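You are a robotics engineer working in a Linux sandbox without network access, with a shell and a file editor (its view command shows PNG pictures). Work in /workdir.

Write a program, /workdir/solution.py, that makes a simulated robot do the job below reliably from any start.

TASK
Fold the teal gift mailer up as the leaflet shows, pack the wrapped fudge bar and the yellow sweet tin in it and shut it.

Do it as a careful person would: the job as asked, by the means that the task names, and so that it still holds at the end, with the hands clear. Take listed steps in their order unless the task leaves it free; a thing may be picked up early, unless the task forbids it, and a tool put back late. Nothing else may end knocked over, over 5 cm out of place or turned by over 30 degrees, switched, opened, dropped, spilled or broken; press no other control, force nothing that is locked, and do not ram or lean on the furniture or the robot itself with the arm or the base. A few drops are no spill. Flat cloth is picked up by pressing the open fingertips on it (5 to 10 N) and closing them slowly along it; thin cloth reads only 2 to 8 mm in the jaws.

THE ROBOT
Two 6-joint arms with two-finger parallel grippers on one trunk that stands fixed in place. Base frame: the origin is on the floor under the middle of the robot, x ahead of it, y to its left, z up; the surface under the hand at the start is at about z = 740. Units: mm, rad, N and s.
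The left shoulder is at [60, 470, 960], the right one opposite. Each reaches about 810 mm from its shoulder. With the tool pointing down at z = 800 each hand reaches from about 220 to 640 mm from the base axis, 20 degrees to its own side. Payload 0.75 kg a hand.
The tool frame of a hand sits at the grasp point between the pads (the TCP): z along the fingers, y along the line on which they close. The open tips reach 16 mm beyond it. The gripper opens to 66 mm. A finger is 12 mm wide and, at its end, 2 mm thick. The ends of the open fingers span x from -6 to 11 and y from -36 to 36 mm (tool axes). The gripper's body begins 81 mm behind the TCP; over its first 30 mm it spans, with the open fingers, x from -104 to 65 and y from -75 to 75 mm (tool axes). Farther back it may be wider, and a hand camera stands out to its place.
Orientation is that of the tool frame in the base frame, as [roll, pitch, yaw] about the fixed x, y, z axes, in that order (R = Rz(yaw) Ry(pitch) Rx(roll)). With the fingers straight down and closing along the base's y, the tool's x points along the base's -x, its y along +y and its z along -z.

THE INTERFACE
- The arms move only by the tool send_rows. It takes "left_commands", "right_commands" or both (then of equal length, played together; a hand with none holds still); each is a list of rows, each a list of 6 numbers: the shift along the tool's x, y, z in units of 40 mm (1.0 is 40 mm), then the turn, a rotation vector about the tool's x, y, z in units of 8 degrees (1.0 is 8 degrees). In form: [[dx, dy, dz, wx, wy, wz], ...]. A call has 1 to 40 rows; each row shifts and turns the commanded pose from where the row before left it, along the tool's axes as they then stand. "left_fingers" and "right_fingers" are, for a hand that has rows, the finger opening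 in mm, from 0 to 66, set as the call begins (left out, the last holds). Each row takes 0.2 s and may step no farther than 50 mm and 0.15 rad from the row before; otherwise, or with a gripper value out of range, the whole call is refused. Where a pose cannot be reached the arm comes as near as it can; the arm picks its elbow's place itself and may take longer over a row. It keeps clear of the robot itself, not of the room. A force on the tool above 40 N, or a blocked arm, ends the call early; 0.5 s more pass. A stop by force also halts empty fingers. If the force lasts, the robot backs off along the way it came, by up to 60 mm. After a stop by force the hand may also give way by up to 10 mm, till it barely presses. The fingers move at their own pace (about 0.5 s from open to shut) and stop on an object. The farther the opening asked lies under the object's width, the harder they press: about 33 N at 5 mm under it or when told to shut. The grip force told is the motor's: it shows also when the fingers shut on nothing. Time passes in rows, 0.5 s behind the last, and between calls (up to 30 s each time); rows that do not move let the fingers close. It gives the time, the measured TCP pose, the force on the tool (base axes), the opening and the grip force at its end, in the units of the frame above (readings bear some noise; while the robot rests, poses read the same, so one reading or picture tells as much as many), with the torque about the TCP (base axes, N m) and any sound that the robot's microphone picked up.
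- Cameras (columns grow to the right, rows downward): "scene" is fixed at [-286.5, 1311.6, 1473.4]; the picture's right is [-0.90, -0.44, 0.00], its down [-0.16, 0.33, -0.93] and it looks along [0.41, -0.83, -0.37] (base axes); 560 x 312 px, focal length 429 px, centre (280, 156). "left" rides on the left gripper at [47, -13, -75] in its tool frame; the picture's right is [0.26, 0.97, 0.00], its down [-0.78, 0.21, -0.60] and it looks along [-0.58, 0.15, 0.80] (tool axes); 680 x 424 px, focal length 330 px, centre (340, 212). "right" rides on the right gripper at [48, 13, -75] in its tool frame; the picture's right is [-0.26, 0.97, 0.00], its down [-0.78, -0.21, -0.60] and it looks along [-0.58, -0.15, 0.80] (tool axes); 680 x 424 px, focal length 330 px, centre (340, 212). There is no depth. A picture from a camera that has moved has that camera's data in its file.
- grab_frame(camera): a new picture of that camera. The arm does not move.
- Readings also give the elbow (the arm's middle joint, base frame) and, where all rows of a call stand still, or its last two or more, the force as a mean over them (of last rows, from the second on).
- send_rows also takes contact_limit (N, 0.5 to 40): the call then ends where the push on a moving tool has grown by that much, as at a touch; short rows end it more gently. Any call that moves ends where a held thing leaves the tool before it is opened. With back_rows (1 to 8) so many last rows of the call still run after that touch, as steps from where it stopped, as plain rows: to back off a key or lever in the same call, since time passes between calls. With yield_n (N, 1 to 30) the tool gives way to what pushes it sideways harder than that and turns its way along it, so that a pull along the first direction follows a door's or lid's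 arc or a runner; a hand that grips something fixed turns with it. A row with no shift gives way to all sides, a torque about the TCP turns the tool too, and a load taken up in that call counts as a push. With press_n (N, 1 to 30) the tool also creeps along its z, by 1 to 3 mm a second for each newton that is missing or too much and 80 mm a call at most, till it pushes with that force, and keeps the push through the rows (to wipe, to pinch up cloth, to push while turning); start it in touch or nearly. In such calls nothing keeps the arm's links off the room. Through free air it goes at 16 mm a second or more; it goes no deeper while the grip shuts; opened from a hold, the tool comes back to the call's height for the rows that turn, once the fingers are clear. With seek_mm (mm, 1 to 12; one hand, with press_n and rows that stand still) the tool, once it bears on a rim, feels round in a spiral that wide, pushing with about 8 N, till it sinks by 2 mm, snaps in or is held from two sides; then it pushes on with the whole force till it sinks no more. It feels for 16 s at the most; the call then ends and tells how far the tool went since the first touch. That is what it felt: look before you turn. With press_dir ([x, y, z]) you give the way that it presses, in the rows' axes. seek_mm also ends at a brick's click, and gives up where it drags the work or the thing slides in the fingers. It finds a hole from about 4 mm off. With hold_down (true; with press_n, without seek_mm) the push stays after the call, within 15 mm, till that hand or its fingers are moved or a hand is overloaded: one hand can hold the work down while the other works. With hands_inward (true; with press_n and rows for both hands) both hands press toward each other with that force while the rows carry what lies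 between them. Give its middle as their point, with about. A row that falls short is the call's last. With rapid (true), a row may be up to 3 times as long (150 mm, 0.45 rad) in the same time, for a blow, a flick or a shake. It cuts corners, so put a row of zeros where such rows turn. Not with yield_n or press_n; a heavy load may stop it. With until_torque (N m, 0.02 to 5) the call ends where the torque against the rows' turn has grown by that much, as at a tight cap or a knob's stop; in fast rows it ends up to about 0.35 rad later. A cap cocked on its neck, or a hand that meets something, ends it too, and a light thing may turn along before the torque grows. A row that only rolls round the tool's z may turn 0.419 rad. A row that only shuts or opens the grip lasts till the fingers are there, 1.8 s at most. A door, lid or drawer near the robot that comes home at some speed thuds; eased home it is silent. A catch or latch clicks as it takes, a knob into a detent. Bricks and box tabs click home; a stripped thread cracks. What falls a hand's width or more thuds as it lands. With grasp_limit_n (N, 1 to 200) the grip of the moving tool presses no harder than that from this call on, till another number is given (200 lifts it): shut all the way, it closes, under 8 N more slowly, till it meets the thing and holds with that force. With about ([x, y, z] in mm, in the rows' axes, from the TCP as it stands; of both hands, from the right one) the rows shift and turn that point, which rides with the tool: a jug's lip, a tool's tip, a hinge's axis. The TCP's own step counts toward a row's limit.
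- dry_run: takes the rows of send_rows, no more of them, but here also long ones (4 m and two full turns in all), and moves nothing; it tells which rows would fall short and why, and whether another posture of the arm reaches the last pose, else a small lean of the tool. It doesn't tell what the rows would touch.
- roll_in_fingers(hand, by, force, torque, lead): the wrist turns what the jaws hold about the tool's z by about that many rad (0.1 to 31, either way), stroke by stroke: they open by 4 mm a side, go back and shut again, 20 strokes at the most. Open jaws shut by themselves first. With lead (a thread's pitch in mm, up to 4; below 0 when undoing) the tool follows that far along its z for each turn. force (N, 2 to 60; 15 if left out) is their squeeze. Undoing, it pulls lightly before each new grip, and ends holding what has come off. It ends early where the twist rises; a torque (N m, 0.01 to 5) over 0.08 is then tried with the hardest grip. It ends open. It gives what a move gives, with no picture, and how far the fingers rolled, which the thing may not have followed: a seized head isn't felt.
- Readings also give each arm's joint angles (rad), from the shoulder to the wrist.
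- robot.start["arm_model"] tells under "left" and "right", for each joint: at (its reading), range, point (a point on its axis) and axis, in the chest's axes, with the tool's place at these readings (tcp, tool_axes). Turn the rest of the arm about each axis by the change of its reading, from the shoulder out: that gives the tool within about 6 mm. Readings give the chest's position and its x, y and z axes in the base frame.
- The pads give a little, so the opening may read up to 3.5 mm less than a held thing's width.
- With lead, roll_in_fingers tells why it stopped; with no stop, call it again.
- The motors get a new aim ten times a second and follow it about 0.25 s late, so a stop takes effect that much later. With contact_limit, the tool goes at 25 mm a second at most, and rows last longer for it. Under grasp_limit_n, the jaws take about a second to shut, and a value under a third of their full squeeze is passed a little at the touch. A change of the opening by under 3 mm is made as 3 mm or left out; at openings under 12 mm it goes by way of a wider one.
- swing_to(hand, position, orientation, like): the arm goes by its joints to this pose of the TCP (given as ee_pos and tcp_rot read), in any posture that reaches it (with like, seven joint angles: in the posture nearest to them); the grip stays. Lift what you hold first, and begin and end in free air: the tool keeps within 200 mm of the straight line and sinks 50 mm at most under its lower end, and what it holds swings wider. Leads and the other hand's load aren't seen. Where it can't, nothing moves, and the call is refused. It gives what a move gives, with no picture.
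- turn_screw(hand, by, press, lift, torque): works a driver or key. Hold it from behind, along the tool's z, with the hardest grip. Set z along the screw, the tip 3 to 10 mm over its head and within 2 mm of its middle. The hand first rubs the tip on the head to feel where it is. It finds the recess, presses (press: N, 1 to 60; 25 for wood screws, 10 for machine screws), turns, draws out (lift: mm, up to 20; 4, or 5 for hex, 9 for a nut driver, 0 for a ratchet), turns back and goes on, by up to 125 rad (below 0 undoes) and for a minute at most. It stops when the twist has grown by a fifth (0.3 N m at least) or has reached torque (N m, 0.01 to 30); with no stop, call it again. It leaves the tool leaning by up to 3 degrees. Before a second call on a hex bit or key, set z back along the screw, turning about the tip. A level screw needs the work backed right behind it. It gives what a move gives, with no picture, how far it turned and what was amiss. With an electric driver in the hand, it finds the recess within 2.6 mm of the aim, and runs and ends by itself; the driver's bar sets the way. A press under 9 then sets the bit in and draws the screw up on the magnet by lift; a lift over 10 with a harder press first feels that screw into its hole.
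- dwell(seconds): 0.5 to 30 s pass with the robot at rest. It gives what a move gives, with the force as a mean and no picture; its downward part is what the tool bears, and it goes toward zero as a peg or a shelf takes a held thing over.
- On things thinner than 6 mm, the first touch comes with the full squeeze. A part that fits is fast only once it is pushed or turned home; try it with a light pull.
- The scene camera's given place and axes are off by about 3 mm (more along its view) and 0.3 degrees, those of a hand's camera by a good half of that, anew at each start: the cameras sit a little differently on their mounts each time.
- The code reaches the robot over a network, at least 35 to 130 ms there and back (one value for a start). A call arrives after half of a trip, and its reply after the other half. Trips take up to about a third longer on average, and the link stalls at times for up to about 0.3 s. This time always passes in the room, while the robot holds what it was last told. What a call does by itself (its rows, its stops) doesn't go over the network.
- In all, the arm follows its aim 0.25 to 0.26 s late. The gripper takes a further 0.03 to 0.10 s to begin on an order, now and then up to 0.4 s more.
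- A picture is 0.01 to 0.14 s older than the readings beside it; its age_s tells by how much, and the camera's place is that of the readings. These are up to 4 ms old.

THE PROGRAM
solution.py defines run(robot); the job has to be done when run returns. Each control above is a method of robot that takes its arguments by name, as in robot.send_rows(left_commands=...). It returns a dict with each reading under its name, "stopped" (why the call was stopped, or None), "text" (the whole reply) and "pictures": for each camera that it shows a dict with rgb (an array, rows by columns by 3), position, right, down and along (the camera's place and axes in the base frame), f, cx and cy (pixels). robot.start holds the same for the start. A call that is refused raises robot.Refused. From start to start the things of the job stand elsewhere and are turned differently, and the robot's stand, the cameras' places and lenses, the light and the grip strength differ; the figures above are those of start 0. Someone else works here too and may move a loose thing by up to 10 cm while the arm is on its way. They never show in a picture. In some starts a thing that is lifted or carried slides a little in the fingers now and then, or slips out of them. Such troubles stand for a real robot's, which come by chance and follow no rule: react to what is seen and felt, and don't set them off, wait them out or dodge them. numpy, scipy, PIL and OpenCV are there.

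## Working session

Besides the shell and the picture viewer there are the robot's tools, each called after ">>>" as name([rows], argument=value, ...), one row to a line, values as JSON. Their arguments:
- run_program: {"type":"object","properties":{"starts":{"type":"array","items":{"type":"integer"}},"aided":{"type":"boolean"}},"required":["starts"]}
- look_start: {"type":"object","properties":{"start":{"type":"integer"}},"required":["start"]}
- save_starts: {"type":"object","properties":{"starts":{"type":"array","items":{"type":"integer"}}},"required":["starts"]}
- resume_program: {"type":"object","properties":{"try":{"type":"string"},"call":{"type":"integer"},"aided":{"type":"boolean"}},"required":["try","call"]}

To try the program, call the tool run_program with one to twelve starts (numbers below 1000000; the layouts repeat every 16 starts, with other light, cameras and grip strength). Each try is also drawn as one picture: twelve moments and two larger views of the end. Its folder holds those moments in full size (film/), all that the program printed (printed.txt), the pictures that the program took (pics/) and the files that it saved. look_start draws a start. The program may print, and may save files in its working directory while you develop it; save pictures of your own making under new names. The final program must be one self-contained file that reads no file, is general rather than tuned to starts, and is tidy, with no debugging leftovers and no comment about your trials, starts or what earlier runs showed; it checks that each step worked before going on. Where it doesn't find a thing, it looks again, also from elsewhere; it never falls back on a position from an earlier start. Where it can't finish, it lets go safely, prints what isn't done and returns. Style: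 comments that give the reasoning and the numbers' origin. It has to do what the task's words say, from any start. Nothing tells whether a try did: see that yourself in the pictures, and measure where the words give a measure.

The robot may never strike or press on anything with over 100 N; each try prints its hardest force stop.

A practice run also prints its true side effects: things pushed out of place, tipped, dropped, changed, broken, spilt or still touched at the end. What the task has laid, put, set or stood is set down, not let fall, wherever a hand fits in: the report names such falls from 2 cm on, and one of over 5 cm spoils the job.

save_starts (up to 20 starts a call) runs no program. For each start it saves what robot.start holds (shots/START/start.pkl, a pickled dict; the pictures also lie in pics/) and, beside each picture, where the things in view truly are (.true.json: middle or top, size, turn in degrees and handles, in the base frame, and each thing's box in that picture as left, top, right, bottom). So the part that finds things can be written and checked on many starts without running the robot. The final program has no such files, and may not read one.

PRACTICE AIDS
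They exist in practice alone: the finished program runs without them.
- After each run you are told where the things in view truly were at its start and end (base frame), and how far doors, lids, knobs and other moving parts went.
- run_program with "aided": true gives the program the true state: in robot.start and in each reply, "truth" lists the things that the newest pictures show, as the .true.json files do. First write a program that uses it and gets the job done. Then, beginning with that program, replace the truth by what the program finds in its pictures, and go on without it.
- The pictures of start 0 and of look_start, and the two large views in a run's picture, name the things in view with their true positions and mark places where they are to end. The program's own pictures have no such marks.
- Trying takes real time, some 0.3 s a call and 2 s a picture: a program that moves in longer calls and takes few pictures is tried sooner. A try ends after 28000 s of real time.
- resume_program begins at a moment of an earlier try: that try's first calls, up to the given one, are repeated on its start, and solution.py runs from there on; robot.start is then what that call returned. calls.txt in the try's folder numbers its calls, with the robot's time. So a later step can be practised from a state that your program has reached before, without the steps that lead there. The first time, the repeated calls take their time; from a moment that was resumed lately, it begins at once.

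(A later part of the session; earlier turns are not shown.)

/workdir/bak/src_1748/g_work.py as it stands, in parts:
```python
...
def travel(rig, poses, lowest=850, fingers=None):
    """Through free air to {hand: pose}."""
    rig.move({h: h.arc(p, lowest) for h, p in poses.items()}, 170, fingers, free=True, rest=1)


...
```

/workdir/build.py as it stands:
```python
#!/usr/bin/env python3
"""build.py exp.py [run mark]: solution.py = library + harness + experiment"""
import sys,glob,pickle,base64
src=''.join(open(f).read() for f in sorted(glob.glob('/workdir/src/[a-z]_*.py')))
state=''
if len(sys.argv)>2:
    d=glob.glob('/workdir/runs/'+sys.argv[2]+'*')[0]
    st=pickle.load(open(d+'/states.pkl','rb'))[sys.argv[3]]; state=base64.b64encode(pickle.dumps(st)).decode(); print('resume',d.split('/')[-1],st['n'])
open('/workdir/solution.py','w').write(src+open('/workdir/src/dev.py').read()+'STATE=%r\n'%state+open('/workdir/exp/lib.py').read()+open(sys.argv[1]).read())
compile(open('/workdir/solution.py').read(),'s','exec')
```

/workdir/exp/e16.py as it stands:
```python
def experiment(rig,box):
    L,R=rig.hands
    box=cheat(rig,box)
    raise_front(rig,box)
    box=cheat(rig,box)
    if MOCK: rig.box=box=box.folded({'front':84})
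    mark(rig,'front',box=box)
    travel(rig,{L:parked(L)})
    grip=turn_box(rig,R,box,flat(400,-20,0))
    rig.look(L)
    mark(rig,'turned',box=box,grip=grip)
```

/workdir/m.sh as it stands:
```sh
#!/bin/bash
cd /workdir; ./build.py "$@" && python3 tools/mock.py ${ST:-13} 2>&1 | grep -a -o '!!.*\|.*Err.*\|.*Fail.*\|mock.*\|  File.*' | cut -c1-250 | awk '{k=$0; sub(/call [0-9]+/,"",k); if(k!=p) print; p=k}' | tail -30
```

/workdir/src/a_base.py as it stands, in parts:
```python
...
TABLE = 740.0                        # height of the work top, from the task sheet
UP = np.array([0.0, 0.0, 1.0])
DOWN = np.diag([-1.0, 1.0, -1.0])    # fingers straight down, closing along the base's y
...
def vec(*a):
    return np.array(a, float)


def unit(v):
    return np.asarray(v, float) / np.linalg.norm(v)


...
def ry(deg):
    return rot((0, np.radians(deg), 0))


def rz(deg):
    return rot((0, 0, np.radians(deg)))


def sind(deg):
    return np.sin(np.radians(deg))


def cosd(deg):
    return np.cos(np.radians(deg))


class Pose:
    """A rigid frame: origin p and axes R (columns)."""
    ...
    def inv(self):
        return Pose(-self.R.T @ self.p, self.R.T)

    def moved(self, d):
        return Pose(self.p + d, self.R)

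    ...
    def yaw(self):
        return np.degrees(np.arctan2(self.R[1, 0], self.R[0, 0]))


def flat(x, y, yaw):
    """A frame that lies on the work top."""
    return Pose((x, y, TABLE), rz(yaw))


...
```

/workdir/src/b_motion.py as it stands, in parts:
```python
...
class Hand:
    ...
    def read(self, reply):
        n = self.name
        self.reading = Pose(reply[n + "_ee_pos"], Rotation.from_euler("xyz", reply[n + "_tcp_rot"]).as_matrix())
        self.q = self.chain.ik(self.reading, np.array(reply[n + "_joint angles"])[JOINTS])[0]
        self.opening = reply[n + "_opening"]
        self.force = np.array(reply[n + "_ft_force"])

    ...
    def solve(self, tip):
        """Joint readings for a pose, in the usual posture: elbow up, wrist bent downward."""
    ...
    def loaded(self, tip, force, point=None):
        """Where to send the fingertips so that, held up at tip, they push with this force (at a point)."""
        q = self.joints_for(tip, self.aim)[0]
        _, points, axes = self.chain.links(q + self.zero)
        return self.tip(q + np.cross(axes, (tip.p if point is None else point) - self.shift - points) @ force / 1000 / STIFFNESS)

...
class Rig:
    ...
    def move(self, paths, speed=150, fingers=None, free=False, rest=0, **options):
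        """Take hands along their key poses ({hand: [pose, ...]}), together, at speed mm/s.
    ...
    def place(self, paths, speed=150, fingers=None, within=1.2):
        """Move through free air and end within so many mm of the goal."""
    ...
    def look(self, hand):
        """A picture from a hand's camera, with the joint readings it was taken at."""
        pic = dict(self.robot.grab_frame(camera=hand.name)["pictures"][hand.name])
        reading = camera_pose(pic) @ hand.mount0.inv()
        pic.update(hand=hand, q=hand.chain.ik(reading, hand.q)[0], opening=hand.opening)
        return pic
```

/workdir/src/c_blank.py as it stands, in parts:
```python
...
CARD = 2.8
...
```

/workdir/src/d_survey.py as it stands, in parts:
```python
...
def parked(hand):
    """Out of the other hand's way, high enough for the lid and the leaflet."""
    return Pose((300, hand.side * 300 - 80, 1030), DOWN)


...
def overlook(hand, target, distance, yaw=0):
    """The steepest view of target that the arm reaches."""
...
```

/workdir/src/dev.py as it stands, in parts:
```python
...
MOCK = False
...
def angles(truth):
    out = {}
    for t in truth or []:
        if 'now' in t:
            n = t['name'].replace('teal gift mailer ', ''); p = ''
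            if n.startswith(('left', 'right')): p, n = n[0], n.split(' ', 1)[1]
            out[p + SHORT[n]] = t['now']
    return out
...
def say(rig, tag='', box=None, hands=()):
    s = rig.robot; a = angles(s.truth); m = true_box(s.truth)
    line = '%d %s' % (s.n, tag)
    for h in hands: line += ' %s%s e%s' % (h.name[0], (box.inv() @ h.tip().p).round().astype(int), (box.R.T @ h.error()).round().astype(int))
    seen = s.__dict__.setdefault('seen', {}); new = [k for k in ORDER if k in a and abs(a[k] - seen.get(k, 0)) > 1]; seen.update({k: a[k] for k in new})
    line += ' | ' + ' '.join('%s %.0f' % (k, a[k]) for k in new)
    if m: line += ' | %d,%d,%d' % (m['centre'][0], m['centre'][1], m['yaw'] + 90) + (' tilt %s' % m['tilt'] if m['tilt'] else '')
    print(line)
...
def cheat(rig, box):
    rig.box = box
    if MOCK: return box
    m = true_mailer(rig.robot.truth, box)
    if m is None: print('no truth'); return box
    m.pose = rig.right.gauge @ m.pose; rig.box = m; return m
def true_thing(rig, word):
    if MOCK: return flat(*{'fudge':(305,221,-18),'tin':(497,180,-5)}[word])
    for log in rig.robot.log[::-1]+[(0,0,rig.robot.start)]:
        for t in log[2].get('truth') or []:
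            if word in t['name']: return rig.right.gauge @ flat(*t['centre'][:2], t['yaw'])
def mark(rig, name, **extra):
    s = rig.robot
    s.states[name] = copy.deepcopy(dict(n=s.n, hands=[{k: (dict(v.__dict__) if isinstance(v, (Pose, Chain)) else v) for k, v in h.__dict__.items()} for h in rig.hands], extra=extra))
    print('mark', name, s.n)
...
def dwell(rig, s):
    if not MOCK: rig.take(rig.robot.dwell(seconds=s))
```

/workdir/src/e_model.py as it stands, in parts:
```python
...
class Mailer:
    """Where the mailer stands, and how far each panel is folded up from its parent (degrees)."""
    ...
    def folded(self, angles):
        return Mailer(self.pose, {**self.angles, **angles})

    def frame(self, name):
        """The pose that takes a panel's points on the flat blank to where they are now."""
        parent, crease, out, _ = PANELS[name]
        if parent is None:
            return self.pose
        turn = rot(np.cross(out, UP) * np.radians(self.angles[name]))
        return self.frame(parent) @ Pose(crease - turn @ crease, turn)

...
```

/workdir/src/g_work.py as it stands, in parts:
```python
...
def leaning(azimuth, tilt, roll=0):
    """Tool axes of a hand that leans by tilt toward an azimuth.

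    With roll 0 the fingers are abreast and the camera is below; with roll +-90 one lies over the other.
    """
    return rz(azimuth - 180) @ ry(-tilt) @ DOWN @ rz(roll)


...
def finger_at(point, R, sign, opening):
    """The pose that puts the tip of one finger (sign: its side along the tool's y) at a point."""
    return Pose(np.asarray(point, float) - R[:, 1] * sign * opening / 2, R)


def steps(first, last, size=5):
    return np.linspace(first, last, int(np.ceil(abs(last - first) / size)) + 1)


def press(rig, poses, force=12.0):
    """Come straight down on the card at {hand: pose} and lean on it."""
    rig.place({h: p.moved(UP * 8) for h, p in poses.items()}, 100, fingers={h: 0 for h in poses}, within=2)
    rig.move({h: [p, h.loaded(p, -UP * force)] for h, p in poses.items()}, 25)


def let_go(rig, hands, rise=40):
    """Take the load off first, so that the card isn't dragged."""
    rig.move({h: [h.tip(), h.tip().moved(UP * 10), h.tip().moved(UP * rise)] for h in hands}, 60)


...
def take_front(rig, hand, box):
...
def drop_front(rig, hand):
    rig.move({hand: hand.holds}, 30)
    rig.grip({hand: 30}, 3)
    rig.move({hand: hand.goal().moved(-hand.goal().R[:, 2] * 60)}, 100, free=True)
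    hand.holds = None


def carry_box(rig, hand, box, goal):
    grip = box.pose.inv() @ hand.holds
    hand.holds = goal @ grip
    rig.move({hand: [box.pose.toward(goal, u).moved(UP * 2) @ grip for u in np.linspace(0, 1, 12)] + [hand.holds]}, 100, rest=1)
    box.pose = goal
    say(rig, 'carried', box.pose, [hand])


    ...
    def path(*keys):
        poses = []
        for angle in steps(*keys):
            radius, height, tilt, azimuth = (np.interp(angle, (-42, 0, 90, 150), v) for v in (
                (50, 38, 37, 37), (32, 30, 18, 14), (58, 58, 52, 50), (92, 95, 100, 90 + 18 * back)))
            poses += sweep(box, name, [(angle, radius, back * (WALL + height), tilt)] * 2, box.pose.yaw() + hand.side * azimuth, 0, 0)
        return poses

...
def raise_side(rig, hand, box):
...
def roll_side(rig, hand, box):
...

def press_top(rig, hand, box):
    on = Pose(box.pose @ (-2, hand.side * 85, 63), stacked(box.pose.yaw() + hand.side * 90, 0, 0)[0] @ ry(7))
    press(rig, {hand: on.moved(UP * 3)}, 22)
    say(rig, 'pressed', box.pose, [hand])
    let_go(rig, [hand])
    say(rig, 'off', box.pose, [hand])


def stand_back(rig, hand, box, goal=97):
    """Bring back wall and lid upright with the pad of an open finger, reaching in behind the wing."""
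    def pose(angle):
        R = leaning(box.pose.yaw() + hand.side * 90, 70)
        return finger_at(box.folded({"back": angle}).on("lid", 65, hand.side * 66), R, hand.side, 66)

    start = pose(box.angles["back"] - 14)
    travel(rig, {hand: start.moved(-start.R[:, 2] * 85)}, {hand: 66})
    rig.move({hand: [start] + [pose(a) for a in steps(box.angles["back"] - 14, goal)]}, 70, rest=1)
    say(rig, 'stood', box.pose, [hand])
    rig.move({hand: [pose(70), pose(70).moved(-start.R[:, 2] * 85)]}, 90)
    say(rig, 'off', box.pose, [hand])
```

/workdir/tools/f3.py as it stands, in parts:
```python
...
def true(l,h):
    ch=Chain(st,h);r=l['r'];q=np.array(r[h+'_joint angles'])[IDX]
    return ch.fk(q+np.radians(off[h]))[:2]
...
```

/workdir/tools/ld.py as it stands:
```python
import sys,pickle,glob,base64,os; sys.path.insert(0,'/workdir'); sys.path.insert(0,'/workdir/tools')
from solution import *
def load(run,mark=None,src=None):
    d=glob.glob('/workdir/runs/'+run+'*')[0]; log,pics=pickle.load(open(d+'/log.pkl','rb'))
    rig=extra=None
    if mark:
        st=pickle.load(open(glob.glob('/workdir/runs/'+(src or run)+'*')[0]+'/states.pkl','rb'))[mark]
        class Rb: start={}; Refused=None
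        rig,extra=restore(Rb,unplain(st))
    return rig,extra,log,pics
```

>>> resume_program(try="036_start13", call=197, aided=true)

```text
start 13: the program ran to its end; ended at 687 s after 60 calls; force stops 0; side effects: giftbox front is still touched; picture: runs/042_start13/film.png
truly, at the start (base frame, mm): teal gift mailer middle [327.0, -157.0, 741.0], turned -77.0 degrees; wrapped fudge bar middle [303.0, 149.0, 749.0], turned 3.0 degrees; teal gift mailer inside top [331.0, -156.0, 743.0], turned -77.0 degrees; yellow sweet tin middle [497.0, 104.0, 749.0], turned 19.0 degrees; teal gift mailer left inner wall middle [285.0, 24.0, 741.0], turned to 0.0 degrees (shut 90.0, open 0.0); teal gift mailer left wall top middle [293.0, -8.0, 741.0], turned to 0.0 degrees (shut 90.0, open 0.0); teal gift mailer left back ear middle [383.0, -33.0, 741.0], turned to 0.0 degrees (shut 90.0, open 0.0); teal gift mailer left outer wall middle [300.0, -41.0, 741.0], turned to -0.0 degrees (shut 90.0, open 0.0); teal gift mailer right outer wall middle [354.0, -273.0, 741.0], turned to -0.0 degrees (shut 90.0, open 0.0); teal gift mailer right wall top middle [361.0, -306.0, 741.0], turned to 0.0 degrees (shut 90.0, open 0.0); teal gift mailer right back ear middle [432.0, -244.0, 741.0], turned to 0.0 degrees (shut 90.0, open 0.0); teal gift mailer right inner wall middle [369.0, -338.0, 741.0], turned to 0.0 degrees (shut 90.0, open 0.0); teal gift mailer left lid wing middle [467.0, -23.0, 741.0], turned to 0.0 degrees (shut 90.0, open 0.0); teal gift mailer right front ear middle [271.0, -281.0, 741.0], turned to -0.0 degrees (shut 90.0, open 0.0); teal gift mailer back wall middle [409.0, -138.0, 741.0], turned to -0.0 degrees (shut 90.0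, open 0.0); teal gift mailer left front ear middle [222.0, -70.0, 741.0], turned to -0.0 degrees (shut 90.0, open 0.0)
truly, at the end (base frame, mm): teal gift mailer middle [388.0, -4.0, 742.0], turned -91.0 degrees; wrapped fudge bar middle [252.0, 289.0, 749.0], turned -91.0 degrees; teal gift mailer inside top [392.0, -4.0, 743.0], turned -91.0 degrees; yellow sweet tin middle [329.0, 307.0, 749.0], turned -91.0 degrees; teal gift mailer left front ear middle [357.0, 87.0, 772.0], turned to 76.5 degrees (shut 90.0, open 0.0); teal gift mailer front wall middle [333.0, -3.0, 772.0], turned to 87.5 degrees (shut 90.0, open 0.0); teal gift mailer right wall top middle [387.0, -89.0, 803.0], turned to 77.3 degrees (shut 90.0, open 0.0); teal gift mailer right lid wing middle [443.0, -105.0, 855.0], turned to 0.1 degrees (shut 90.0, open 0.0); teal gift mailer right inner wall middle [387.0, -85.0, 774.0], turned to 101.8 degrees (shut 90.0, open 0.0); teal gift mailer right outer wall middle [387.0, -93.0, 772.0], turned to 89.7 degrees (shut 90.0, open 0.0); teal gift mailer right front ear middle [355.0, -89.0, 772.0], turned to 89.5 degrees (shut 90.0, open 0.0); teal gift mailer left back ear middle [420.0, 84.0, 772.0], turned to 80.6 degrees (shut 90.0, open 0.0); teal gift mailer left outer wall middle [389.0, 115.0, 743.0], turned to 0.8 degrees (shut 90.0, open 0.0); teal gift mailer lid middle [445.0, -5.0, 855.0], turned to 0.4 degrees (shut 90.0, open 0.0); teal gift mailer back wall middle [442.0, -5.0, 773.0], turned to 88.0 degrees (shut 90.0, open 0.0); teal gift mailer left wall top middle [390.0, 149.0, 743.0], turned to 0.2 degrees (shut 90.0, open 0.0)
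truly, parts that move: teal gift mailer left inner wall turns from 90 (shut) to 0 (open) degrees: 0 at the start, 0 to 0 on the way, 0 at the end; teal gift mailer left wall top turns from 90 (shut) to 0 (open) degrees: 0 at the start, 0 to 0.2 on the way, 0.2 at the end; teal gift mailer left back ear turns from 90 (shut) to 0 (open) degrees: 0 at the start, 0 to 80.8 on the way, 80.6 at the end; teal gift mailer left outer wall turns from 90 (shut) to 0 (open) degrees: -0 at the start, -0 to 4.6 on the way, 0.8 at the end; teal gift mailer right outer wall turns from 90 (shut) to 0 (open) degrees: -0 at the start, -0 to 90.4 on the way, 89.7 at the end; teal gift mailer right wall top turns from 90 (shut) to 0 (open) degrees: 0 at the start, -0.1 to 79.8 on the way, 77.3 at the end; teal gift mailer right back ear turns from 90 (shut) to 0 (open) degrees: 0 at the start, -8.6 to 158.7 on the way, 89.5 at the end; teal gift mailer right inner wall turns from 90 (shut) to 0 (open) degrees: 0 at the start, -0.1 to 111.5 on the way, 101.8 at the end
ilt 1
209 10 r[ -53 -123   30] e[-2 -1  0] | rFE 9 | 406,88,0 tilt 1
210 60 r[ -26 -107   23] e[-2 -1 -2] | rFE 48 | 408,90,1 tilt 1
211 100 r[-16 -83  20] e[ 2 -2 -1] | rFE 89 | 407,90,1 tilt 1
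212 158 r[-35 -54  17] e[ 3 -2  1] | rFE 158 | 405,88,0 tilt 1
213 ear l[-54  41  34] e[1 1 2] r[ -26 -148   52] e[-1  1  0] | rFE 81 | 405,88,0 tilt 1
219 10 r[  63 -126   30] e[ 5 -4  0] | FW 86 BW 79 rBE 12 | 405,88,0 tilt 1
220 60 r[  35 -110   31] e[ 5 -4 -1] | BW 84 rBE 52 | 405,89,0 tilt 1
221 100 r[ 26 -84  27] e[ 3 -4 -2] | rBE 94 | 405,89,0 tilt 1
222 158 r[ 41 -52  19] e[-1  0 -1] | BW 73 rBE 159 | 406,90,1 tilt 2
223 ear l[-54  39  35] e[2 2 3] r[  30 -148   57] e[ 2  0 -1] | rBE 81 | 406,89,0 tilt 2
mark ears 223
225 stood r[ 11 -69 126] e[ 5 -3  0] | BW 93 LID 3 | 403,87,-1 tilt 1
226 off r[  66 -147  148] e[ 2 -1 -1] | BW 84 LID 1 | 404,87,-1 tilt 2
231 lifted l[-55  39  41] e[ 1 -2  3] r[   0 -216   33] e[0 0 0] | lO 5 | 405,86,0 tilt 5
232 under l[-55  39  41] e[ 1 -2  3] r[   1 -173   39] e[1 0 1] |  | 404,86,-1 tilt 6
233 5 r[   1 -173   38] e[1 1 1] | FW 88 BW 82 lO 1 rO 6 rT 3 rI 3 | 402,87,0
234 30 r[   0 -163   79] e[ 0 -1 -2] | rO 24 rT 7 rI 6 | 402,87,0 tilt 1
235 60 r[   1 -127  119] e[ 1 -1 -3] | rO 54 rFE 85 | 402,87,0
236 90 r[  3 -75 136] e[ 3 -1  0] | BW 81 rO 84 rFE 89 rBE 88 | 402,87,0
237 up r[  6 -31 127] e[ 6 -3  1] | rO 90 rT 39 rI 12 rFE 90 rBE 90 | 402,87,0
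238 side r[   3 -187  143] e[ 3 -1  1] | rT 17 rI 1 rFE 83 | 402,87,0
mark side 238
239 carried l[-52  38  33] e[0 0 1] | rO 41 rFE 82 rBE 81 | 389,-5,0 tilt 1
243 (42, 46, 15, 50) r[  2 -68  57] e[ 4 -1  2] | BW 80 rO 90 rT 54 rI 33 rFE 90 rBE 90 | 388,-4,0
244 (50, 30, 0, 40) r[  2 -66  43] e[4 0 4] | rT 73 rI 41 rBE 94 | 388,-4,0
245 (61, 32, 0, 29) r[  1 -69  34] e[3 1 4] | BW 81 rT 79 rI 57 | 388,-4,0
   STOP 246 stopped in row 1 (right hand): the held thing left the tool; the commanded pose is now the measured one
247 (71, 36, 0, 19) r[  1 -76  34] e[ 3 -1  2] | rO 88 rI 73 rBE 89 | 388,-4,0
248 (80, 38, 0, 10) r[  0 -81  35] e[ 2  0 -1] | rT 76 rI 87 | 388,-4,-1
250 pinched l[-55  39  32] e[  8 -10  19] r[  0 -85  37] e[ 2  0 -1] | FW 86 rO 90 rT 68 rI 112 | 388,-5,-1
8.3
    251 heard: click, click
251 tilted r[ -1 -87  36] e[ 6 10 14] | BW 82 rT 80 rI 100 | 387,-5,-1
253 open r[ -3 -83  86] e[-1  2  1] | BW 88 rT 77 rI 102 | 387,-6,-1 tilt 1
256 pressed r[ -3 -86  65] e[11 12 27] |  | 388,-4,-1
257 off r[ -3 -85 106] e[-1  1  0] | FW 88 | 388,-4,-1
mark rolled 257
```

```bash
cd /workdir && python3 - <<'E'
import json
for t in json.load(open('shots/0/pics/000_scene.true.json'))['things'][:6]: print(t)
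p='src/g_work.py'; s=open(p).read()
a=s.index('def press_top'); b=s.index('def stand_back')
s=s[:a]+'''def press_top(rig, hand, box):
    on = Pose(box.pose @ (-2, hand.side * 82.5, 66), box.pose.R @ ry(-20) @ rz(hand.side * 90) @ DOWN)
    travel(rig, {hand: on.moved(UP * 30)}, {hand: 0})
    press(rig, {hand: on}, 20)
    say(rig, 'pressed', box.pose, [hand])
    let_go(rig, [hand])
    say(rig, 'off', box.pose, [hand])


'''+s[b:]
open(p,'w').write(s)
E
cat > src/h_close.py <<'E'


# ---------------------------------------------------------------- packing and shutting

def from_side(hand, box, name, radius, along, tilt=90, off=-CARD / 2):
    """Fingers astride the lid or the tuck flap, reaching in from the hand's side; the D405 points away from the crease."""
    R = box.frame(name).R @ np.array([(-1, 0, 0), (0, 0, -hand.side), (0, -hand.side, 0)]).T @ ry(90 - tilt)
    return Pose(box.on(name, radius, hand.side * along, off), R)


def backed(pose, distance):
    return pose.moved(-pose.R[:, 2] * distance)


def open_lid(rig, hand, box, goal=-65):
    def pose(angle):
        return from_side(hand, box.folded({"lid": angle}), "lid", 80, 62, 75)

    travel(rig, {hand: backed(pose(0), 85)}, {hand: 50})
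    rig.move({hand: pose(0)}, 100, free=True)
    rig.move({hand: [pose(a) for a in steps(0, goal)]}, 80, {hand: 10}, rest=1)
    say(rig, 'bent', box.pose, rig.hands)
    rest = pose(0.6 * goal + 4)
    rig.move({hand: [pose(a) for a in steps(goal, 0.6 * goal + 4)] + [backed(rest, 85)]}, 90, {hand: 50})
    say(rig, 'off', box.pose, rig.hands)


def pack(rig, hand, box, thing, width, limit, edge, y, lean, gap):
    grip = Pose((0, 0, 6), DOWN)
    travel(rig, {hand: (thing @ grip).moved(UP * 60)}, {hand: 66})
    rig.place({hand: thing @ grip}, 60)
    rig.grip({hand: 0}, 8, grasp_limit_n=limit); print(hand.opening)
    width = hand.opening
    goal = box.pose @ Pose((edge, y, CARD + gap), ry(-lean)) @ Pose((np.sign(lean) * width / 2, 0, 0), rz(-90)) @ grip
    rig.move({hand: hand.goal().moved(UP * 30)}, 80)
    travel(rig, {hand: goal.moved(UP * 110 - box.pose.R[:, 0] * 15)})
    rig.place({hand: [goal.moved(UP * 70), goal.moved(UP * 60)]}, 80)
    rig.move({hand: goal}, 50, rest=1)
    say(rig, 'in', box.pose, [hand]); things(rig, box)
    loose = goal.moved(-box.pose.R[:, 0] * np.sign(lean) * 2)
    rig.move({hand: loose}, 20, {hand: width + 8}, rest=2, grasp_limit_n=200)
    rig.move({hand: [loose.moved(UP * 30 - box.pose.R[:, 0] * lean / 4), loose.moved(UP * 100 - box.pose.R[:, 0] * 15)]}, 60)
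    say(rig, 'out', box.pose, [hand]); things(rig, box)


def fold_tuck(rig, hand, box, goal=145):
    def pose(lid, tuck):
        return from_side(hand, box.folded({"lid": lid, "tuck": tuck}), "tuck", 36, 52)

    lid, tuck = box.angles["lid"], box.angles["tuck"]
    travel(rig, {hand: backed(pose(lid, tuck), 95)}, {hand: 50})
    rig.place({hand: pose(lid, tuck)}, 100, within=2)
    rig.grip({hand: 0}, 3)
    say(rig, 'pinched', box.pose, [hand]); print(hand.opening)
    keys = [(lid, tuck), (-10, 50), (0, 90), (0, 120), (0, goal)]
    for a, b in zip(np.array(keys), np.array(keys[1:])):
        rig.move({hand: [pose(*k) for k in np.linspace(a, b, 7)[1:]]}, 100)
        say(rig, str(b), box.pose, [hand])
    rest = 0.6 * goal - 4
    rig.move({hand: [pose(0, a) for a in steps(goal, rest)]}, 120)
    rig.move({hand: [pose(0, rest), backed(pose(0, rest), 95)]}, 80, {hand: 30})
    say(rig, 'off', box.pose, [hand])


def fold_wing(rig, hand, box, opening=12):
    def pose(out, ahead):
        """The front fingertip so far outside the wing's crease and ahead of the lid."""
        return from_side(hand, box, "lid", 60, 76.7 + out, 70, -CARD / 2 - ahead + 33)

    travel(rig, {hand: backed(pose(36, -20), 35)}, {hand: 66})
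    rig.place({hand: pose(36, -20)}, 80, within=2)
    for a, b in (-15, 30), (30, 60), (60, 95), (95, 125):
        rig.move({hand: [pose(39 * cosd(t), 39 * sind(t) + 5 * np.sin(np.radians(t) * 1.44)) for t in steps(a, b)]}, 60)
        say(rig, str(b), box.pose, [hand])
    rig.move({hand: pose(-25, 35)}, 30, {hand: opening}, rest=4)
    say(rig, 'pinched', box.pose, [hand]); print(hand.opening)
    rig.move({hand: [pose(-25, 35), pose(0, 37), pose(60, 37)]}, 60, {hand: 66})
    say(rig, 'off', box.pose, [hand])


def shut(rig, hand, box):
    holder = rig.other(hand)

    def astride(lid, tuck, on_tuck=33, on_lid=38):
        m = box.folded({"lid": lid, "tuck": tuck})
        front, back = m.on("tuck", on_tuck), m.on("lid", 103.5 - on_lid)
        y = unit(back - front) * hand.side
        x = box.pose.R[:, 1] * hand.side
        return Pose((front + back) / 2, np.array([x, y, np.cross(x, y)]).T), np.linalg.norm(back - front)

    def on_lid(lid, radius, tilt, opening=66):
        R = box.pose.R @ ry(-tilt) @ rz(-90 * hand.side) @ DOWN
        return finger_at(box.folded({"lid": lid}).on("lid", radius), R, hand.side, opening)

    hold = Pose(box.pose @ (0, holder.side * 86, 63), leaning(box.pose.yaw() + holder.side * 90, 45))
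    lid = box.angles["lid"]
    travel(rig, {holder: hold.moved(UP * 40), hand: on_lid(lid - 5, 85, 0).moved(UP * 60)}, {holder: 0, hand: 66})
    press(rig, {holder: hold}, 16)
    rig.place({hand: on_lid(lid - 5, 85, 0)}, 80, within=2)
    for a, b in ((lid - 5, 85), (20, 80)), ((20, 80), (30, 72)), ((30, 72), (40, 66)):
        rig.move({hand: [on_lid(*k, 0) for k in np.linspace(a, b, 4)]}, 50)
        say(rig, str(b), box.pose, [hand])
    pose, opening = astride(42, 114)
    rig.move({hand: pose}, 30, {hand: opening}, rest=2)
    say(rig, 'astride', box.pose, [hand]); print(opening, hand.opening)
    for a, b in (42, 55), (55, 63), (63, 72):
        rig.move({hand: [astride(t, 114)[0] for t in steps(a, b)]}, 50, rest=1)
        say(rig, str(b), box.pose, [hand])
    rig.move({hand: on_lid(73, 66, 25)}, 50, {hand: 66})
    say(rig, 'opened', box.pose, [hand])
    for a, b in ((73, 66, 25), (82, 66, 15)), ((82, 66, 15), (90, 66, 5)):
        rig.move({hand: [on_lid(*k) for k in np.linspace(a, b, 4)]}, 50, rest=1)
        say(rig, str(b), box.pose, [hand])
    rig.move({hand: hand.loaded(on_lid(91, 66, 5), -UP * 10)}, 30, rest=2)
    say(rig, 'pressed', box.pose, [hand])
    let_go(rig, [hand], 70)
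    say(rig, 'off', box.pose, [hand])
    let_go(rig, [holder], 70)
    say(rig, 'shut', box.pose, [hand])
E
cat >> src/dev.py <<'E'
def things(rig, box):
    if MOCK: return
    for t in rig.robot.truth or []:
        if 'fudge' in t['name'] or 'tin' in t['name']:
            p = box.pose.inv() @ rig.right.gauge @ Pose(t['centre'], rz(t['yaw'])); print('     ', t['name'][-3:], p.p.round(), round(p.yaw()), t.get('tilt'))
def pretend(rig, box, angles):
    box = cheat(rig, box)
    if MOCK: rig.box = box = box.folded(angles)
    return box
def hand_over(rig, hand, box, goal):
    other = rig.other(hand)
    if other.holds: drop_front(rig, other)
    travel(rig, {other: parked(other)}); box = cheat(rig, box)
    take_front(rig, hand, box)
    if goal: carry_box(rig, hand, box, goal)
    return cheat(rig, box)
E
sed -i "s/return flat(\*{'fudge':(305,221,-18),'tin':(497,180,-5)}\[word\])/return flat(*({'fudge':(255,295,-90),'tin':(335,310,-90)} if STATE else {'fudge':(305,221,-18),'tin':(497,180,-5)})[word])/" src/dev.py
cat > exp/e20.py <<'E'
def experiment(rig,box):
    L,R=rig.hands
    box=cheat(rig,box)
    box=hand_over(rig,R,box,flat(400,-20,0))
    raise_side(rig,L,box)
    box=pretend(rig,box,{('outer',1):55})
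    roll_side(rig,L,box)
    box=pretend(rig,box,{('outer',1):90,('top',1):90,('inner',1):90})
    press_top(rig,L,box)
    mark(rig,'walls',box=box)
    open_lid(rig,L,box)
    box=pretend(rig,box,{'lid':-35})
    drop_front(rig,R); travel(rig,{R:parked(R)})
    travel(rig,{L:overlook(L,vec(300,290,TABLE),300)}); rig.look(L)
    mark(rig,'open',box=box)
    tin,fudge=true_thing(rig,'tin'),true_thing(rig,'fudge')
    box=cheat(rig,box)
    pack(rig,L,box,tin,46,15,4,-30,20,1)
    box=cheat(rig,box)
    pack(rig,L,box,fudge,36,3,-4,20,-9,4)
    box=cheat(rig,box)
    rig.look(L)
    mark(rig,'packed',box=box)
    fold_tuck(rig,L,box)
    box=pretend(rig,box,{'lid':0,'tuck':83})
    mark(rig,'tuck',box=box)
    box=hand_over(rig,R,box,None)
    rig.move({R:R.loaded(R.holds,-UP*12)},30)
    fold_wing(rig,L,box)
    box=pretend(rig,box,{('wing',1):92})
    mark(rig,'wing',box=box)
    box=hand_over(rig,L,box,flat(380,50,0))
    rig.move({L:L.loaded(L.holds,-UP*12)},30)
    fold_wing(rig,R,box)
    box=pretend(rig,box,{('wing',-1):92})
    carry_box(rig,L,box,flat(400,10,0))
    drop_front(rig,L); box=cheat(rig,box)
    mark(rig,'wings',box=box)
    shut(rig,L,box)
    dwell(rig,10); say(rig,'end')
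E
BOX=1 ./m.sh exp/e20.py 042 rolled
```

```text
{'name': 'teal gift mailer', 'centre': [428.0, -168.0, 741.0], 'size': [176.0, 107.0, 3.0], 'yaw': -125.0, 'tilt': 0, 'foot_top_z': [740.0, 743.0], 'box': [261, 160, 295, 177]}
{'name': 'wrapped fudge bar', 'centre': [351.0, 206.0, 749.0], 'size': [96.0, 36.0, 18.0], 'yaw': 28.0, 'tilt': 0, 'foot_top_z': [740.0, 758.0], 'box': [243, 206, 271, 216]}
{'name': 'teal gift mailer inside', 'top': [431.0, -170.0, 743.0], 'size': [132.0, 80.0], 'yaw': -125.0}
{'name': 'yellow sweet tin', 'centre': [446.0, 108.0, 749.0], 'size': [70.0, 46.0, 18.0], 'yaw': 41.0, 'tilt': 0, 'foot_top_z': [740.0, 758.0], 'box': [237, 188, 258, 199]}
{'name': 'teal gift mailer right outer wall', 'centre': [359.0, -265.0, 741.0], 'moves': 'turns', 'axis': [-0.82, 0.58, 0.0], 'pivot': [377.0, -240.0, 741.0], 'now': -0.0, 'shut_open': [90.0, 0.0], 'box': [313, 161, 321, 168]}
{'name': 'teal gift mailer right front ear', 'centre': [298.0, -209.0, 741.0], 'handles': [[290.0, -226.0, 741.0]], 'moves': 'turns', 'axis': [-0.82, 0.58, 0.0], 'pivot': [309.0, -188.0, 741.0], 'now': -0.0, 'shut_open': [90.0, 0.0], 'box': [313, 167, 324, 174]}
resume 042_start13 257
!! call 274 {('left', ('wing', 1)): 5}
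!! call 279 {('left', ('inner', 1)): 4, ('left', ('wing', 1)): 10}
!! call 281 {('left', ('inner', 1)): 6, ('left', ('wing', 1)): 10, ('left', 'lid'): 10}
!! call 282 {('left', 'lid'): 10, ('left', ('wing', 1)): 10}
!! call 283 {('left', 'lid'): 12, ('left', ('wing', 1)): 10}
!! call 284 {('left', ('wing', 1)): 11}
!! call 286 {('left', ('wing', 1)): 11, ('left', 'lid'): 10}
!! call 287 {('left', 'lid'): 10, ('left', ('wing', 1)): 11}
  File "/workdir/tools/mock.py", line 91, in <module>
  File "/workdir/tools/mock.py", line 90, in main
mock time %.0f s, %d calls'%(m.t,m.n))
  File "/workdir/solution.py", line 1432, in experiment
  File "/workdir/solution.py", line 1168, in open_lid
  File "/workdir/solution.py", line 318, in move
  File "/workdir/solution.py", line 238, in rows
    raise Failed("the %s hand cannot reach %s" % (self.name, np.round(pose.p)))
solution.Failed: the left hand cannot reach [528.  42. 837.]
```

```bash
cd /workdir && python3 - <<'E'
p='exp/e20.py'; s=open(p).read()
s=s.replace("    open_lid(rig,L,box)\n","    carry_box(rig,R,box,flat(360,10,0)); box=cheat(rig,box)\n    open_lid(rig,L,box)\n")
open(p,'w').write(s)
E
BOX=1 ./m.sh exp/e20.py 042 rolled | tail -22
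```

```text
!! call 282 {('left', 'lid'): 10, ('left', ('wing', 1)): 10}
!! call 283 {('left', 'lid'): 12, ('left', ('wing', 1)): 10}
!! call 284 {('left', ('wing', 1)): 11}
!! call 286 {('left', ('wing', 1)): 11, ('left', 'lid'): 10}
!! call 287 {('left', 'lid'): 10, ('left', ('wing', 1)): 11}
!! call 295 {('left', 'tuck'): 1}
!! call 315 {'left fingers platform': 10}
!! call 316 {'left fingers platform': 5, 'left rail platform': -10}
!! call 317 {'left rail platform': -10}
!! call 318 {'left rail platform': 3}
!! call 321 {('left', 'lid'): 2}
!! call 322 {('left', 'lid'): 1}
!! call 323 {('left', 'lid'): 2}
  File "/workdir/tools/mock.py", line 91, in <module>
  File "/workdir/tools/mock.py", line 90, in main
mock time %.0f s, %d calls'%(m.t,m.n))
  File "/workdir/solution.py", line 1446, in experiment
  File "/workdir/solution.py", line 1204, in fold_tuck
  File "/workdir/solution.py", line 318, in move
  File "/workdir/solution.py", line 238, in rows
    raise Failed("the %s hand cannot reach %s" % (self.name, np.round(pose.p)))
solution.Failed: the left hand cannot reach [422.  62. 932.]
```

```bash
cd /workdir && python3 tools/mock.py 13 2>&1 | grep -v '!!' | head -30 | cut -c1-600; cat > /tmp/t.py <<'E'
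import sys; sys.path.insert(0,'/workdir/tools')
from ld import *
rig,ex,_,_=load('042','rolled'); L,R=rig.hands
np.set_printoptions(precision=2)
for flip in (0,180):
  for tilt in (90,75):
    print(flip,tilt)
    for lid,t in ((-35,15),(0,50),(0,90),(0,145)):
        b=Mailer(flat(360,10,0),{'back':88,'lid':lid,'tuck':t})
        p=from_side(L,b,'tuck',36,52,tilt); 
        if flip: p=Pose(p.p,p.R@rz(180))
        print(lid,t,L.solve(p))
E
python3 /tmp/t.py
```

```text
264 gripped; 0.0
265 carried; 268 lifted; 269 under; 270 5; 271 30; 272 60; 273 90; 274 up; 275 side; 279 (42, 46, 15, 50); 280 (50, 30, 0, 40); 281 (61, 32, 0, 29); 282 (71, 36, 0, 19); 283 (80, 38, 0, 10); 285 pinched; 0.0
286 tilted; 287 tilted; 289 open; 292 pressed; 293 off; mark walls 293
294 carried; 298 bent; 299 off; mark open 305
0.0
0.0
321 in; 323 out; mark packed 324
327 pinched; 0.0
Traceback (most recent call last):
  File "/workdir/tools/mock.py", line 91, in <module>
    if __name__=='__main__': main(int(sys.argv[1]))
                             ~~~~^^^^^^^^^^^^^^^^^^
  File "/workdir/tools/mock.py", line 90, in main
    S.experiment(rig,**extra); print('\nmock time %.0f s, %d calls'%(m.t,m.n))
    ~~~~~~~~~~~~^^^^^^^^^^^^^
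  File "/workdir/solution.py", line 1446, in experiment
    fold_tuck(rig,L,box)
    ~~~~~~~~~^^^^^^^^^^^
  File "/workdir/solution.py", line 1204, in fold_tuck
    rig.move({hand: [pose(*k) for k in np.linspace(a, b, 7)[1:]]}, 100)
    ~~~~~~~~^^^^^^^^^^^^^^^^^^^^^^^^^^^^^^^^^^^^^^^^^^^^^^^^^^^^^^^^^^^
  File "/workdir/solution.py", line 318, in move
    args = {h.name + "_commands": h.rows(p[first:first + 40]) for h, p in poses.items()}
                                  ~~~~~~^^^^^^^^^^^^^^^^^^^^^
  File "/workdir/solution.py", line 238, in rows
    raise Failed("the %s hand cannot reach %s" % (self.name, np.round(pose.p)))
solution.Failed: the left hand cannot reach [422.  62. 932.]
0 90
-35 15 (array([ 0.41,  0.79,  1.54,  1.93,  1.27, -1.99]), np.float64(0.00020557106134375035))
0 50 (array([0.52, 0.57, 1.98, 2.08, 1.28, 2.83]), np.float64(0.043216911331420534))
0 90 (array([0.53, 0.62, 2.  , 2.11, 1.31, 2.06]), np.float64(0.01823195697247945))
0 145 (array([0.51, 0.74, 1.92, 2.1 , 1.33, 1.07]), np.float64(0.0010281894098448001))
0 75
-35 15 (array([ 0.41,  0.74,  1.43,  1.6 ,  1.17, -1.72]), np.float64(0.0023781509613709064))
0 50 (array([0.6 , 0.4 , 2.11, 2.23, 0.97, 2.8 ]), np.float64(0.0002470140411998108))
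0 90 (array([0.64, 0.55, 2.17, 2.5 , 1.23, 1.87]), np.float64(0.0462709140898211))
0 145 (array([0.58, 0.84, 1.97, 2.4 , 1.54, 0.9 ]), np.float64(9.600426099506779e-05))
180 90
-35 15 (array([0.41, 0.8 , 1.55, 1.94, 1.27, 1.13]), np.float64(0.00035687547639270457))
0 50 (array([ 0.51,  0.59,  1.96,  2.07,  1.28, -0.31]), np.float64(0.0005076053128180734))
0 90 (array([ 0.52,  0.63,  1.98,  2.1 ,  1.31, -1.07]), np.float64(0.030134398952762053))
0 145 (array([ 0.51,  0.73,  1.91,  2.09,  1.33, -2.05]), np.float64(0.00011558353760844391))
180 75
-35 15 (array([0.41, 0.74, 1.44, 1.61, 1.17, 1.39]), np.float64(0.0032106855050614267))
0 50 (array([ 0.59,  0.42,  2.1 ,  2.23,  0.98, -0.34]), np.float64(5.9409543279901514e-05))
0 90 (array([ 0.63,  0.56,  2.15,  2.48,  1.23, -1.26]), np.float64(0.01281560152259759))
0 145 (array([ 0.57,  0.83,  1.96,  2.39,  1.54, -2.23]), np.float64(0.0010373977917599807))
```

```bash
cd /workdir && python3 - <<'E'
p='src/h_close.py'; s=open(p).read()
s=s.replace("np.array([(-1, 0, 0), (0, 0, -hand.side), (0, -hand.side, 0)]).T @ ry(90 - tilt)","np.array([(1, 0, 0), (0, 0, hand.side), (0, -hand.side, 0)]).T @ ry(tilt - 90)").replace("the D405 points away from the crease","the camera is on top")
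open(p,'w').write(s)
E
BOX=1 ./m.sh exp/e20.py 042 rolled | tail -22;  python3 tools/mock.py 13 2>&1 | grep -v '!!' | head -30 | cut -c1-600
```

```text
!! call 343 {('left', ('wing', 1)): 7}
!! call 344 {('left', ('wing', 1)): 5}
!! call 351 {('left', ('wing', 1)): 1}
!! call 353 {('left', ('wing', 1)): 10}
!! call 354 {('left', ('wing', 1)): 1}
!! call 355 {'right d405 leaflet': 7, 'right wrist leaflet': -10, 'right fore leaflet': 9}
!! call 356 {'right wrist leaflet': -9}
!! call 357 {'right wrist leaflet': -4}
!! call 360 {('right', ('wing', -1)): 7}
!! call 361 {('right', ('wing', -1)): 5}
!! call 363 {('left', ('wing', 1)): 0}
!! call 364 {('left', ('wing', 1)): 1}
!! call 366 {('left', ('wing', 1)): 6}
  File "/workdir/tools/mock.py", line 91, in <module>
  File "/workdir/tools/mock.py", line 90, in main
mock time %.0f s, %d calls'%(m.t,m.n))
  File "/workdir/solution.py", line 1461, in experiment
  File "/workdir/solution.py", line 1244, in shut
  File "/workdir/solution.py", line 860, in travel
  File "/workdir/solution.py", line 805, in route
    raise Failed("the %s hand cannot reach %s" % (hand.name, np.round(tip.p)))
solution.Failed: the left hand cannot reach [436.  10. 946.]
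264 gripped; 0.0
265 carried; 268 lifted; 269 under; 270 5; 271 30; 272 60; 273 90; 274 up; 275 side; 279 (42, 46, 15, 50); 280 (50, 30, 0, 40); 281 (61, 32, 0, 29); 282 (71, 36, 0, 19); 283 (80, 38, 0, 10); 285 pinched; 0.0
286 tilted; 287 tilted; 289 open; 292 pressed; 293 off; mark walls 293
294 carried; 297 bent; 298 off; mark open 304
0.0
0.0
320 in; 322 out; mark packed 323
326 pinched; 0.0
327 [-10  50]; 328 [ 0 90]; 329 [  0 120]; 330 [  0 145]; 332 off; mark tuck 332
336 gripped; 0.0
340 30; 341 60; 342 95; 343 125; 344 pinched; 12.0
345 off; mark wing 345
352 gripped; 0.0
357 30; 358 60; 359 95; 360 125; 361 pinched; 12.0
362 off; 363 carried; mark wings 366
Traceback (most recent call last):
  File "/workdir/tools/mock.py", line 91, in <module>
    if __name__=='__main__': main(int(sys.argv[1]))
                             ~~~~^^^^^^^^^^^^^^^^^^
  File "/workdir/tools/mock.py", line 90, in main
    S.experiment(rig,**extra); print('\nmock time %.0f s, %d calls'%(m.t,m.n))
    ~~~~~~~~~~~~^^^^^^^^^^^^^
  File "/workdir/solution.py", line 1461, in experiment
    shut(rig,L,box)
    ~~~~^^^^^^^^^^^
  File "/workdir/solution.py", line 1244, in shut
    travel(rig, {holder: hold.moved(UP * 40), hand: on_lid(lid - 5, 85, 0).moved(UP * 60)}, {holder: 0, hand: 66})
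    ~~~~~~^^^^^^^^^^^^^^^^^^^^^^^^^^^^^^^^^^^^^^^^^^^^^^^^^^^^^^^^^^^^^^^^^^^^^^^^^^^^^^^^^^^^^^^^^^^^^^^^^^^^^^^^
  File "/workdir/solution.py", line 860, in travel
    way = route(rig, hand, poses[hand], max([hand.opening, *opening.values()]))
```

```bash
cd /workdir && cat > src/h_close.py <<'E'


# ---------------------------------------------------------------- packing and shutting

def across(hand, box, pitch, tilt):
    """Tool axes with the jaws across the lid's crease, pitched to the front and tilted to the hand's own side."""
    return box.pose.R @ ry(-pitch) @ rz(90 * hand.side) @ DOWN @ ry(tilt)


def from_side(hand, box, name, radius, along, tilt=90, off=-CARD / 2):
    """Fingers astride the lid or the tuck flap, reaching in from the hand's side."""
    pitch = box.angles["back"] - 90 + box.angles["lid"] + (box.angles["tuck"] if name == "tuck" else 0)
    return Pose(box.on(name, radius, hand.side * along, off), across(hand, box, pitch, tilt))


def backed(pose, distance):
    return pose.moved(-pose.R[:, 2] * distance)


def open_lid(rig, hand, box, goal=-65):
    def pose(angle):
        return from_side(hand, box.folded({"lid": angle}), "lid", 80, 62, 75)

    travel(rig, {hand: backed(pose(0), 85)}, {hand: 50})
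    rig.move({hand: pose(0)}, 100, free=True)
    rig.move({hand: [pose(a) for a in steps(0, goal)]}, 80, {hand: 10}, rest=1)
    say(rig, 'bent', box.pose, rig.hands)
    rest = pose(0.6 * goal + 4)
    rig.move({hand: [pose(a) for a in steps(goal, 0.6 * goal + 4)] + [backed(rest, 85)]}, 90, {hand: 50})
    say(rig, 'off', box.pose, rig.hands)


def pack(rig, hand, box, thing, width, limit, edge, y, lean, gap):
    grip = Pose((0, 0, 6), DOWN)
    travel(rig, {hand: (thing @ grip).moved(UP * 60)}, {hand: 66})
    rig.place({hand: thing @ grip}, 60)
    rig.grip({hand: 0}, 8, grasp_limit_n=limit); print(hand.opening)
    goal = box.pose @ Pose((edge, y, CARD + gap), ry(-lean)) @ Pose((np.sign(lean) * width / 2, 0, 0), rz(-90)) @ grip
    rig.move({hand: hand.goal().moved(UP * 30)}, 80)
    travel(rig, {hand: goal.moved(UP * 100 - box.pose.R[:, 0] * 15)})
    rig.place({hand: [goal.moved(UP * 70), goal.moved(UP * 60)]}, 80)
    rig.move({hand: goal}, 50, rest=1)
    say(rig, 'in', box.pose, [hand]); things(rig, box)
    loose = goal.moved(-box.pose.R[:, 0] * np.sign(lean) * 2)
    rig.move({hand: loose}, 20, {hand: width + 8}, rest=2, grasp_limit_n=200)
    rig.move({hand: [loose.moved(UP * 30 - box.pose.R[:, 0] * lean / 4), loose.moved(UP * 100 - box.pose.R[:, 0] * 15)]}, 60)
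    say(rig, 'out', box.pose, [hand]); things(rig, box)


def fold_tuck(rig, hand, box, goal=145):
    def pose(tuck):
        return from_side(hand, box.folded({"tuck": tuck}), "tuck", 36, 52)

    tuck = box.angles["tuck"]
    travel(rig, {hand: backed(pose(tuck), 95)}, {hand: 50})
    rig.place({hand: pose(tuck)}, 100, within=2)
    rig.grip({hand: 0}, 3)
    say(rig, 'pinched', box.pose, [hand]); print(hand.opening)
    keys = [tuck, 50, 90, 120, goal]
    for a, b in zip(keys, keys[1:]):
        rig.move({hand: [pose(k) for k in steps(a, b)]}, 100)
        say(rig, str(b), box.pose, [hand])
    rest = 0.6 * goal - 4
    rig.move({hand: [pose(a) for a in steps(goal, rest)]}, 120)
    rig.move({hand: [pose(rest), backed(pose(rest), 95)]}, 80, {hand: 30})
    say(rig, 'off', box.pose, [hand])


def fold_wing(rig, hand, box, opening=12):
    def pose(out, ahead):
        """The front fingertip so far outside the wing's crease and ahead of the lid."""
        return from_side(hand, box, "lid", 60, 76.7 + out, 70, -CARD / 2 - ahead + 33)

    travel(rig, {hand: backed(pose(36, -20), 35)}, {hand: 66})
    rig.place({hand: pose(36, -20)}, 80, within=2)
    for a, b in (-15, 30), (30, 60), (60, 95), (95, 125):
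        rig.move({hand: [pose(39 * cosd(t), 39 * sind(t) + 5 * sind(t * 1.44)) for t in steps(a, b)]}, 60)
        say(rig, str(b), box.pose, [hand])
    rig.move({hand: pose(-25, 35)}, 30, {hand: opening}, rest=4)
    say(rig, 'pinched', box.pose, [hand]); print(hand.opening)
    rig.move({hand: [pose(-25, 35), pose(0, 37), pose(60, 37)]}, 60, {hand: 66})
    say(rig, 'off', box.pose, [hand])


def shut(rig, hand, box):
    holder = rig.other(hand)

    def tilt(lid):
        return np.interp(lid, (0, 55), (40, 0))

    def astride(lid, tuck, on_tuck=33, on_lid=38):
        m = box.folded({"lid": lid, "tuck": tuck})
        front, back = m.on("tuck", on_tuck), m.on("lid", 103.5 - on_lid)
        span = box.pose.R.T @ (back - front)
        return Pose((front + back) / 2, across(hand, box, np.degrees(np.arctan2(span[2], span[0])), tilt(lid))), np.linalg.norm(span)

    def on_lid(lid, radius, pitch):
        return finger_at(box.folded({"lid": lid}).on("lid", radius), across(hand, box, pitch, tilt(lid)), -hand.side, 66)

    hold = Pose(box.pose @ (0, holder.side * 86, 63), leaning(box.pose.yaw() + holder.side * 90, 45))
    lid = box.angles["lid"]
    keys = [(lid - 8, 90, -40), (0, 88, -38), (17, 82, -35), (35, 66, -18)]
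    travel(rig, {holder: hold.moved(UP * 40), hand: backed(on_lid(*keys[0]), 70)}, {holder: 0, hand: 66})
    press(rig, {holder: hold}, 16)
    rig.place({hand: on_lid(*keys[0])}, 80, within=2)
    for a, b in zip(keys, keys[1:]):
        rig.move({hand: [on_lid(*k) for k in np.linspace(a, b, 4)]}, 50)
        say(rig, str(b), box.pose, [hand])
    pose, opening = astride(37, 114)
    rig.move({hand: pose}, 60, {hand: opening}, rest=2)
    say(rig, 'astride', box.pose, [hand]); print(opening, hand.opening)
    for a, b in (37, 55), (55, 63), (63, 72):
        rig.move({hand: [astride(t, 114)[0] for t in steps(a, b)]}, 50, rest=1)
        say(rig, str(b), box.pose, [hand])
    rig.move({hand: on_lid(73, 66, 25)}, 50, {hand: 66})
    say(rig, 'opened', box.pose, [hand])
    for a, b in ((73, 66, 25), (82, 66, 10)), ((82, 66, 10), (90, 66, -5)):
        rig.move({hand: [on_lid(*k) for k in np.linspace(a, b, 4)]}, 50, rest=1)
        say(rig, str(b), box.pose, [hand])
    rig.move({hand: hand.loaded(on_lid(91, 66, -5), -UP * 10)}, 30, rest=2)
    say(rig, 'pressed', box.pose, [hand])
    let_go(rig, [hand], 70)
    say(rig, 'off', box.pose, [hand])
    let_go(rig, [holder], 70)
    say(rig, 'shut', box.pose, [hand])
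E
python3 - <<'E'
p='/workdir/exp/e20.py'; s=open(p).read()
a=s.index("    fold_tuck(rig,L,box)")
s=s[:a]+'''    travel(rig,{L:parked(L)})
    box=hand_over(rig,R,box,None)
    rig.move({R:R.loaded(R.holds,-UP*12)},30)
    fold_tuck(rig,L,box)
    box=pretend(rig,box,{'tuck':83})
    mark(rig,'tuck',box=box)
    fold_wing(rig,L,box)
    box=pretend(rig,box,{('wing',1):92})
    mark(rig,'wing',box=box)
    box=hand_over(rig,L,box,flat(350,90,0))
    rig.move({L:L.loaded(L.holds,-UP*12)},30)
    fold_wing(rig,R,box)
    box=pretend(rig,box,{('wing',-1):92})
    carry_box(rig,L,box,flat(375,50,0))
    drop_front(rig,L); box=cheat(rig,box)
    mark(rig,'wings',box=box)
    shut(rig,L,box)
    dwell(rig,10); say(rig,'end')
'''
open(p,'w').write(s)
E
BOX=1 ./m.sh exp/e20.py 042 rolled | tail -22;  python3 tools/mock.py 13 2>&1 | grep -v '!!' | head -30 | cut -c1-600 | tail -12
```

```text
!! call 321 {('left', 'lid'): 12}
!! call 334 {('left', ('wing', 1)): 10}
!! call 335 {('left', ('wing', 1)): 6}
!! call 344 {('left', ('wing', 1)): 7}
!! call 345 {('left', ('wing', 1)): 5}
!! call 356 {'right wrist leaflet': 4, 'right fore leaflet': 9}
!! call 361 {('right', ('wing', -1)): 7}
!! call 362 {('right', ('wing', -1)): 5}
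!! call 364 {('left', ('wing', 1)): 1}
!! call 373 {('left', 'tuck'): 10}
!! call 374 {('left', 'tuck'): 3}
!! call 375 {('left', 'tuck'): 0}
!! call 376 {('left', 'tuck'): 10}
  File "/workdir/tools/mock.py", line 91, in <module>
  File "/workdir/tools/mock.py", line 90, in main
mock time %.0f s, %d calls'%(m.t,m.n))
  File "/workdir/solution.py", line 1468, in experiment
  File "/workdir/solution.py", line 1260, in shut
  File "/workdir/solution.py", line 318, in move
  File "/workdir/solution.py", line 238, in rows
    raise Failed("the %s hand cannot reach %s" % (self.name, np.round(pose.p)))
solution.Failed: the left hand cannot reach [353.  50. 819.]
    if __name__=='__main__': main(int(sys.argv[1]))
                             ~~~~^^^^^^^^^^^^^^^^^^
  File "/workdir/tools/mock.py", line 90, in main
    S.experiment(rig,**extra); print('\nmock time %.0f s, %d calls'%(m.t,m.n))
    ~~~~~~~~~~~~^^^^^^^^^^^^^
  File "/workdir/solution.py", line 1468, in experiment
    shut(rig,L,box)
    ~~~~^^^^^^^^^^^
  File "/workdir/solution.py", line 1260, in shut
    rig.move({hand: [astride(t, 114)[0] for t in steps(a, b)]}, 50, rest=1)
    ~~~~~~~~^^^^^^^^^^^^^^^^^^^^^^^^^^^^^^^^^^^^^^^^^^^^^^^^^^^^^^^^^^^^^^^
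  File "/workdir/solution.py", line 318, in move
```

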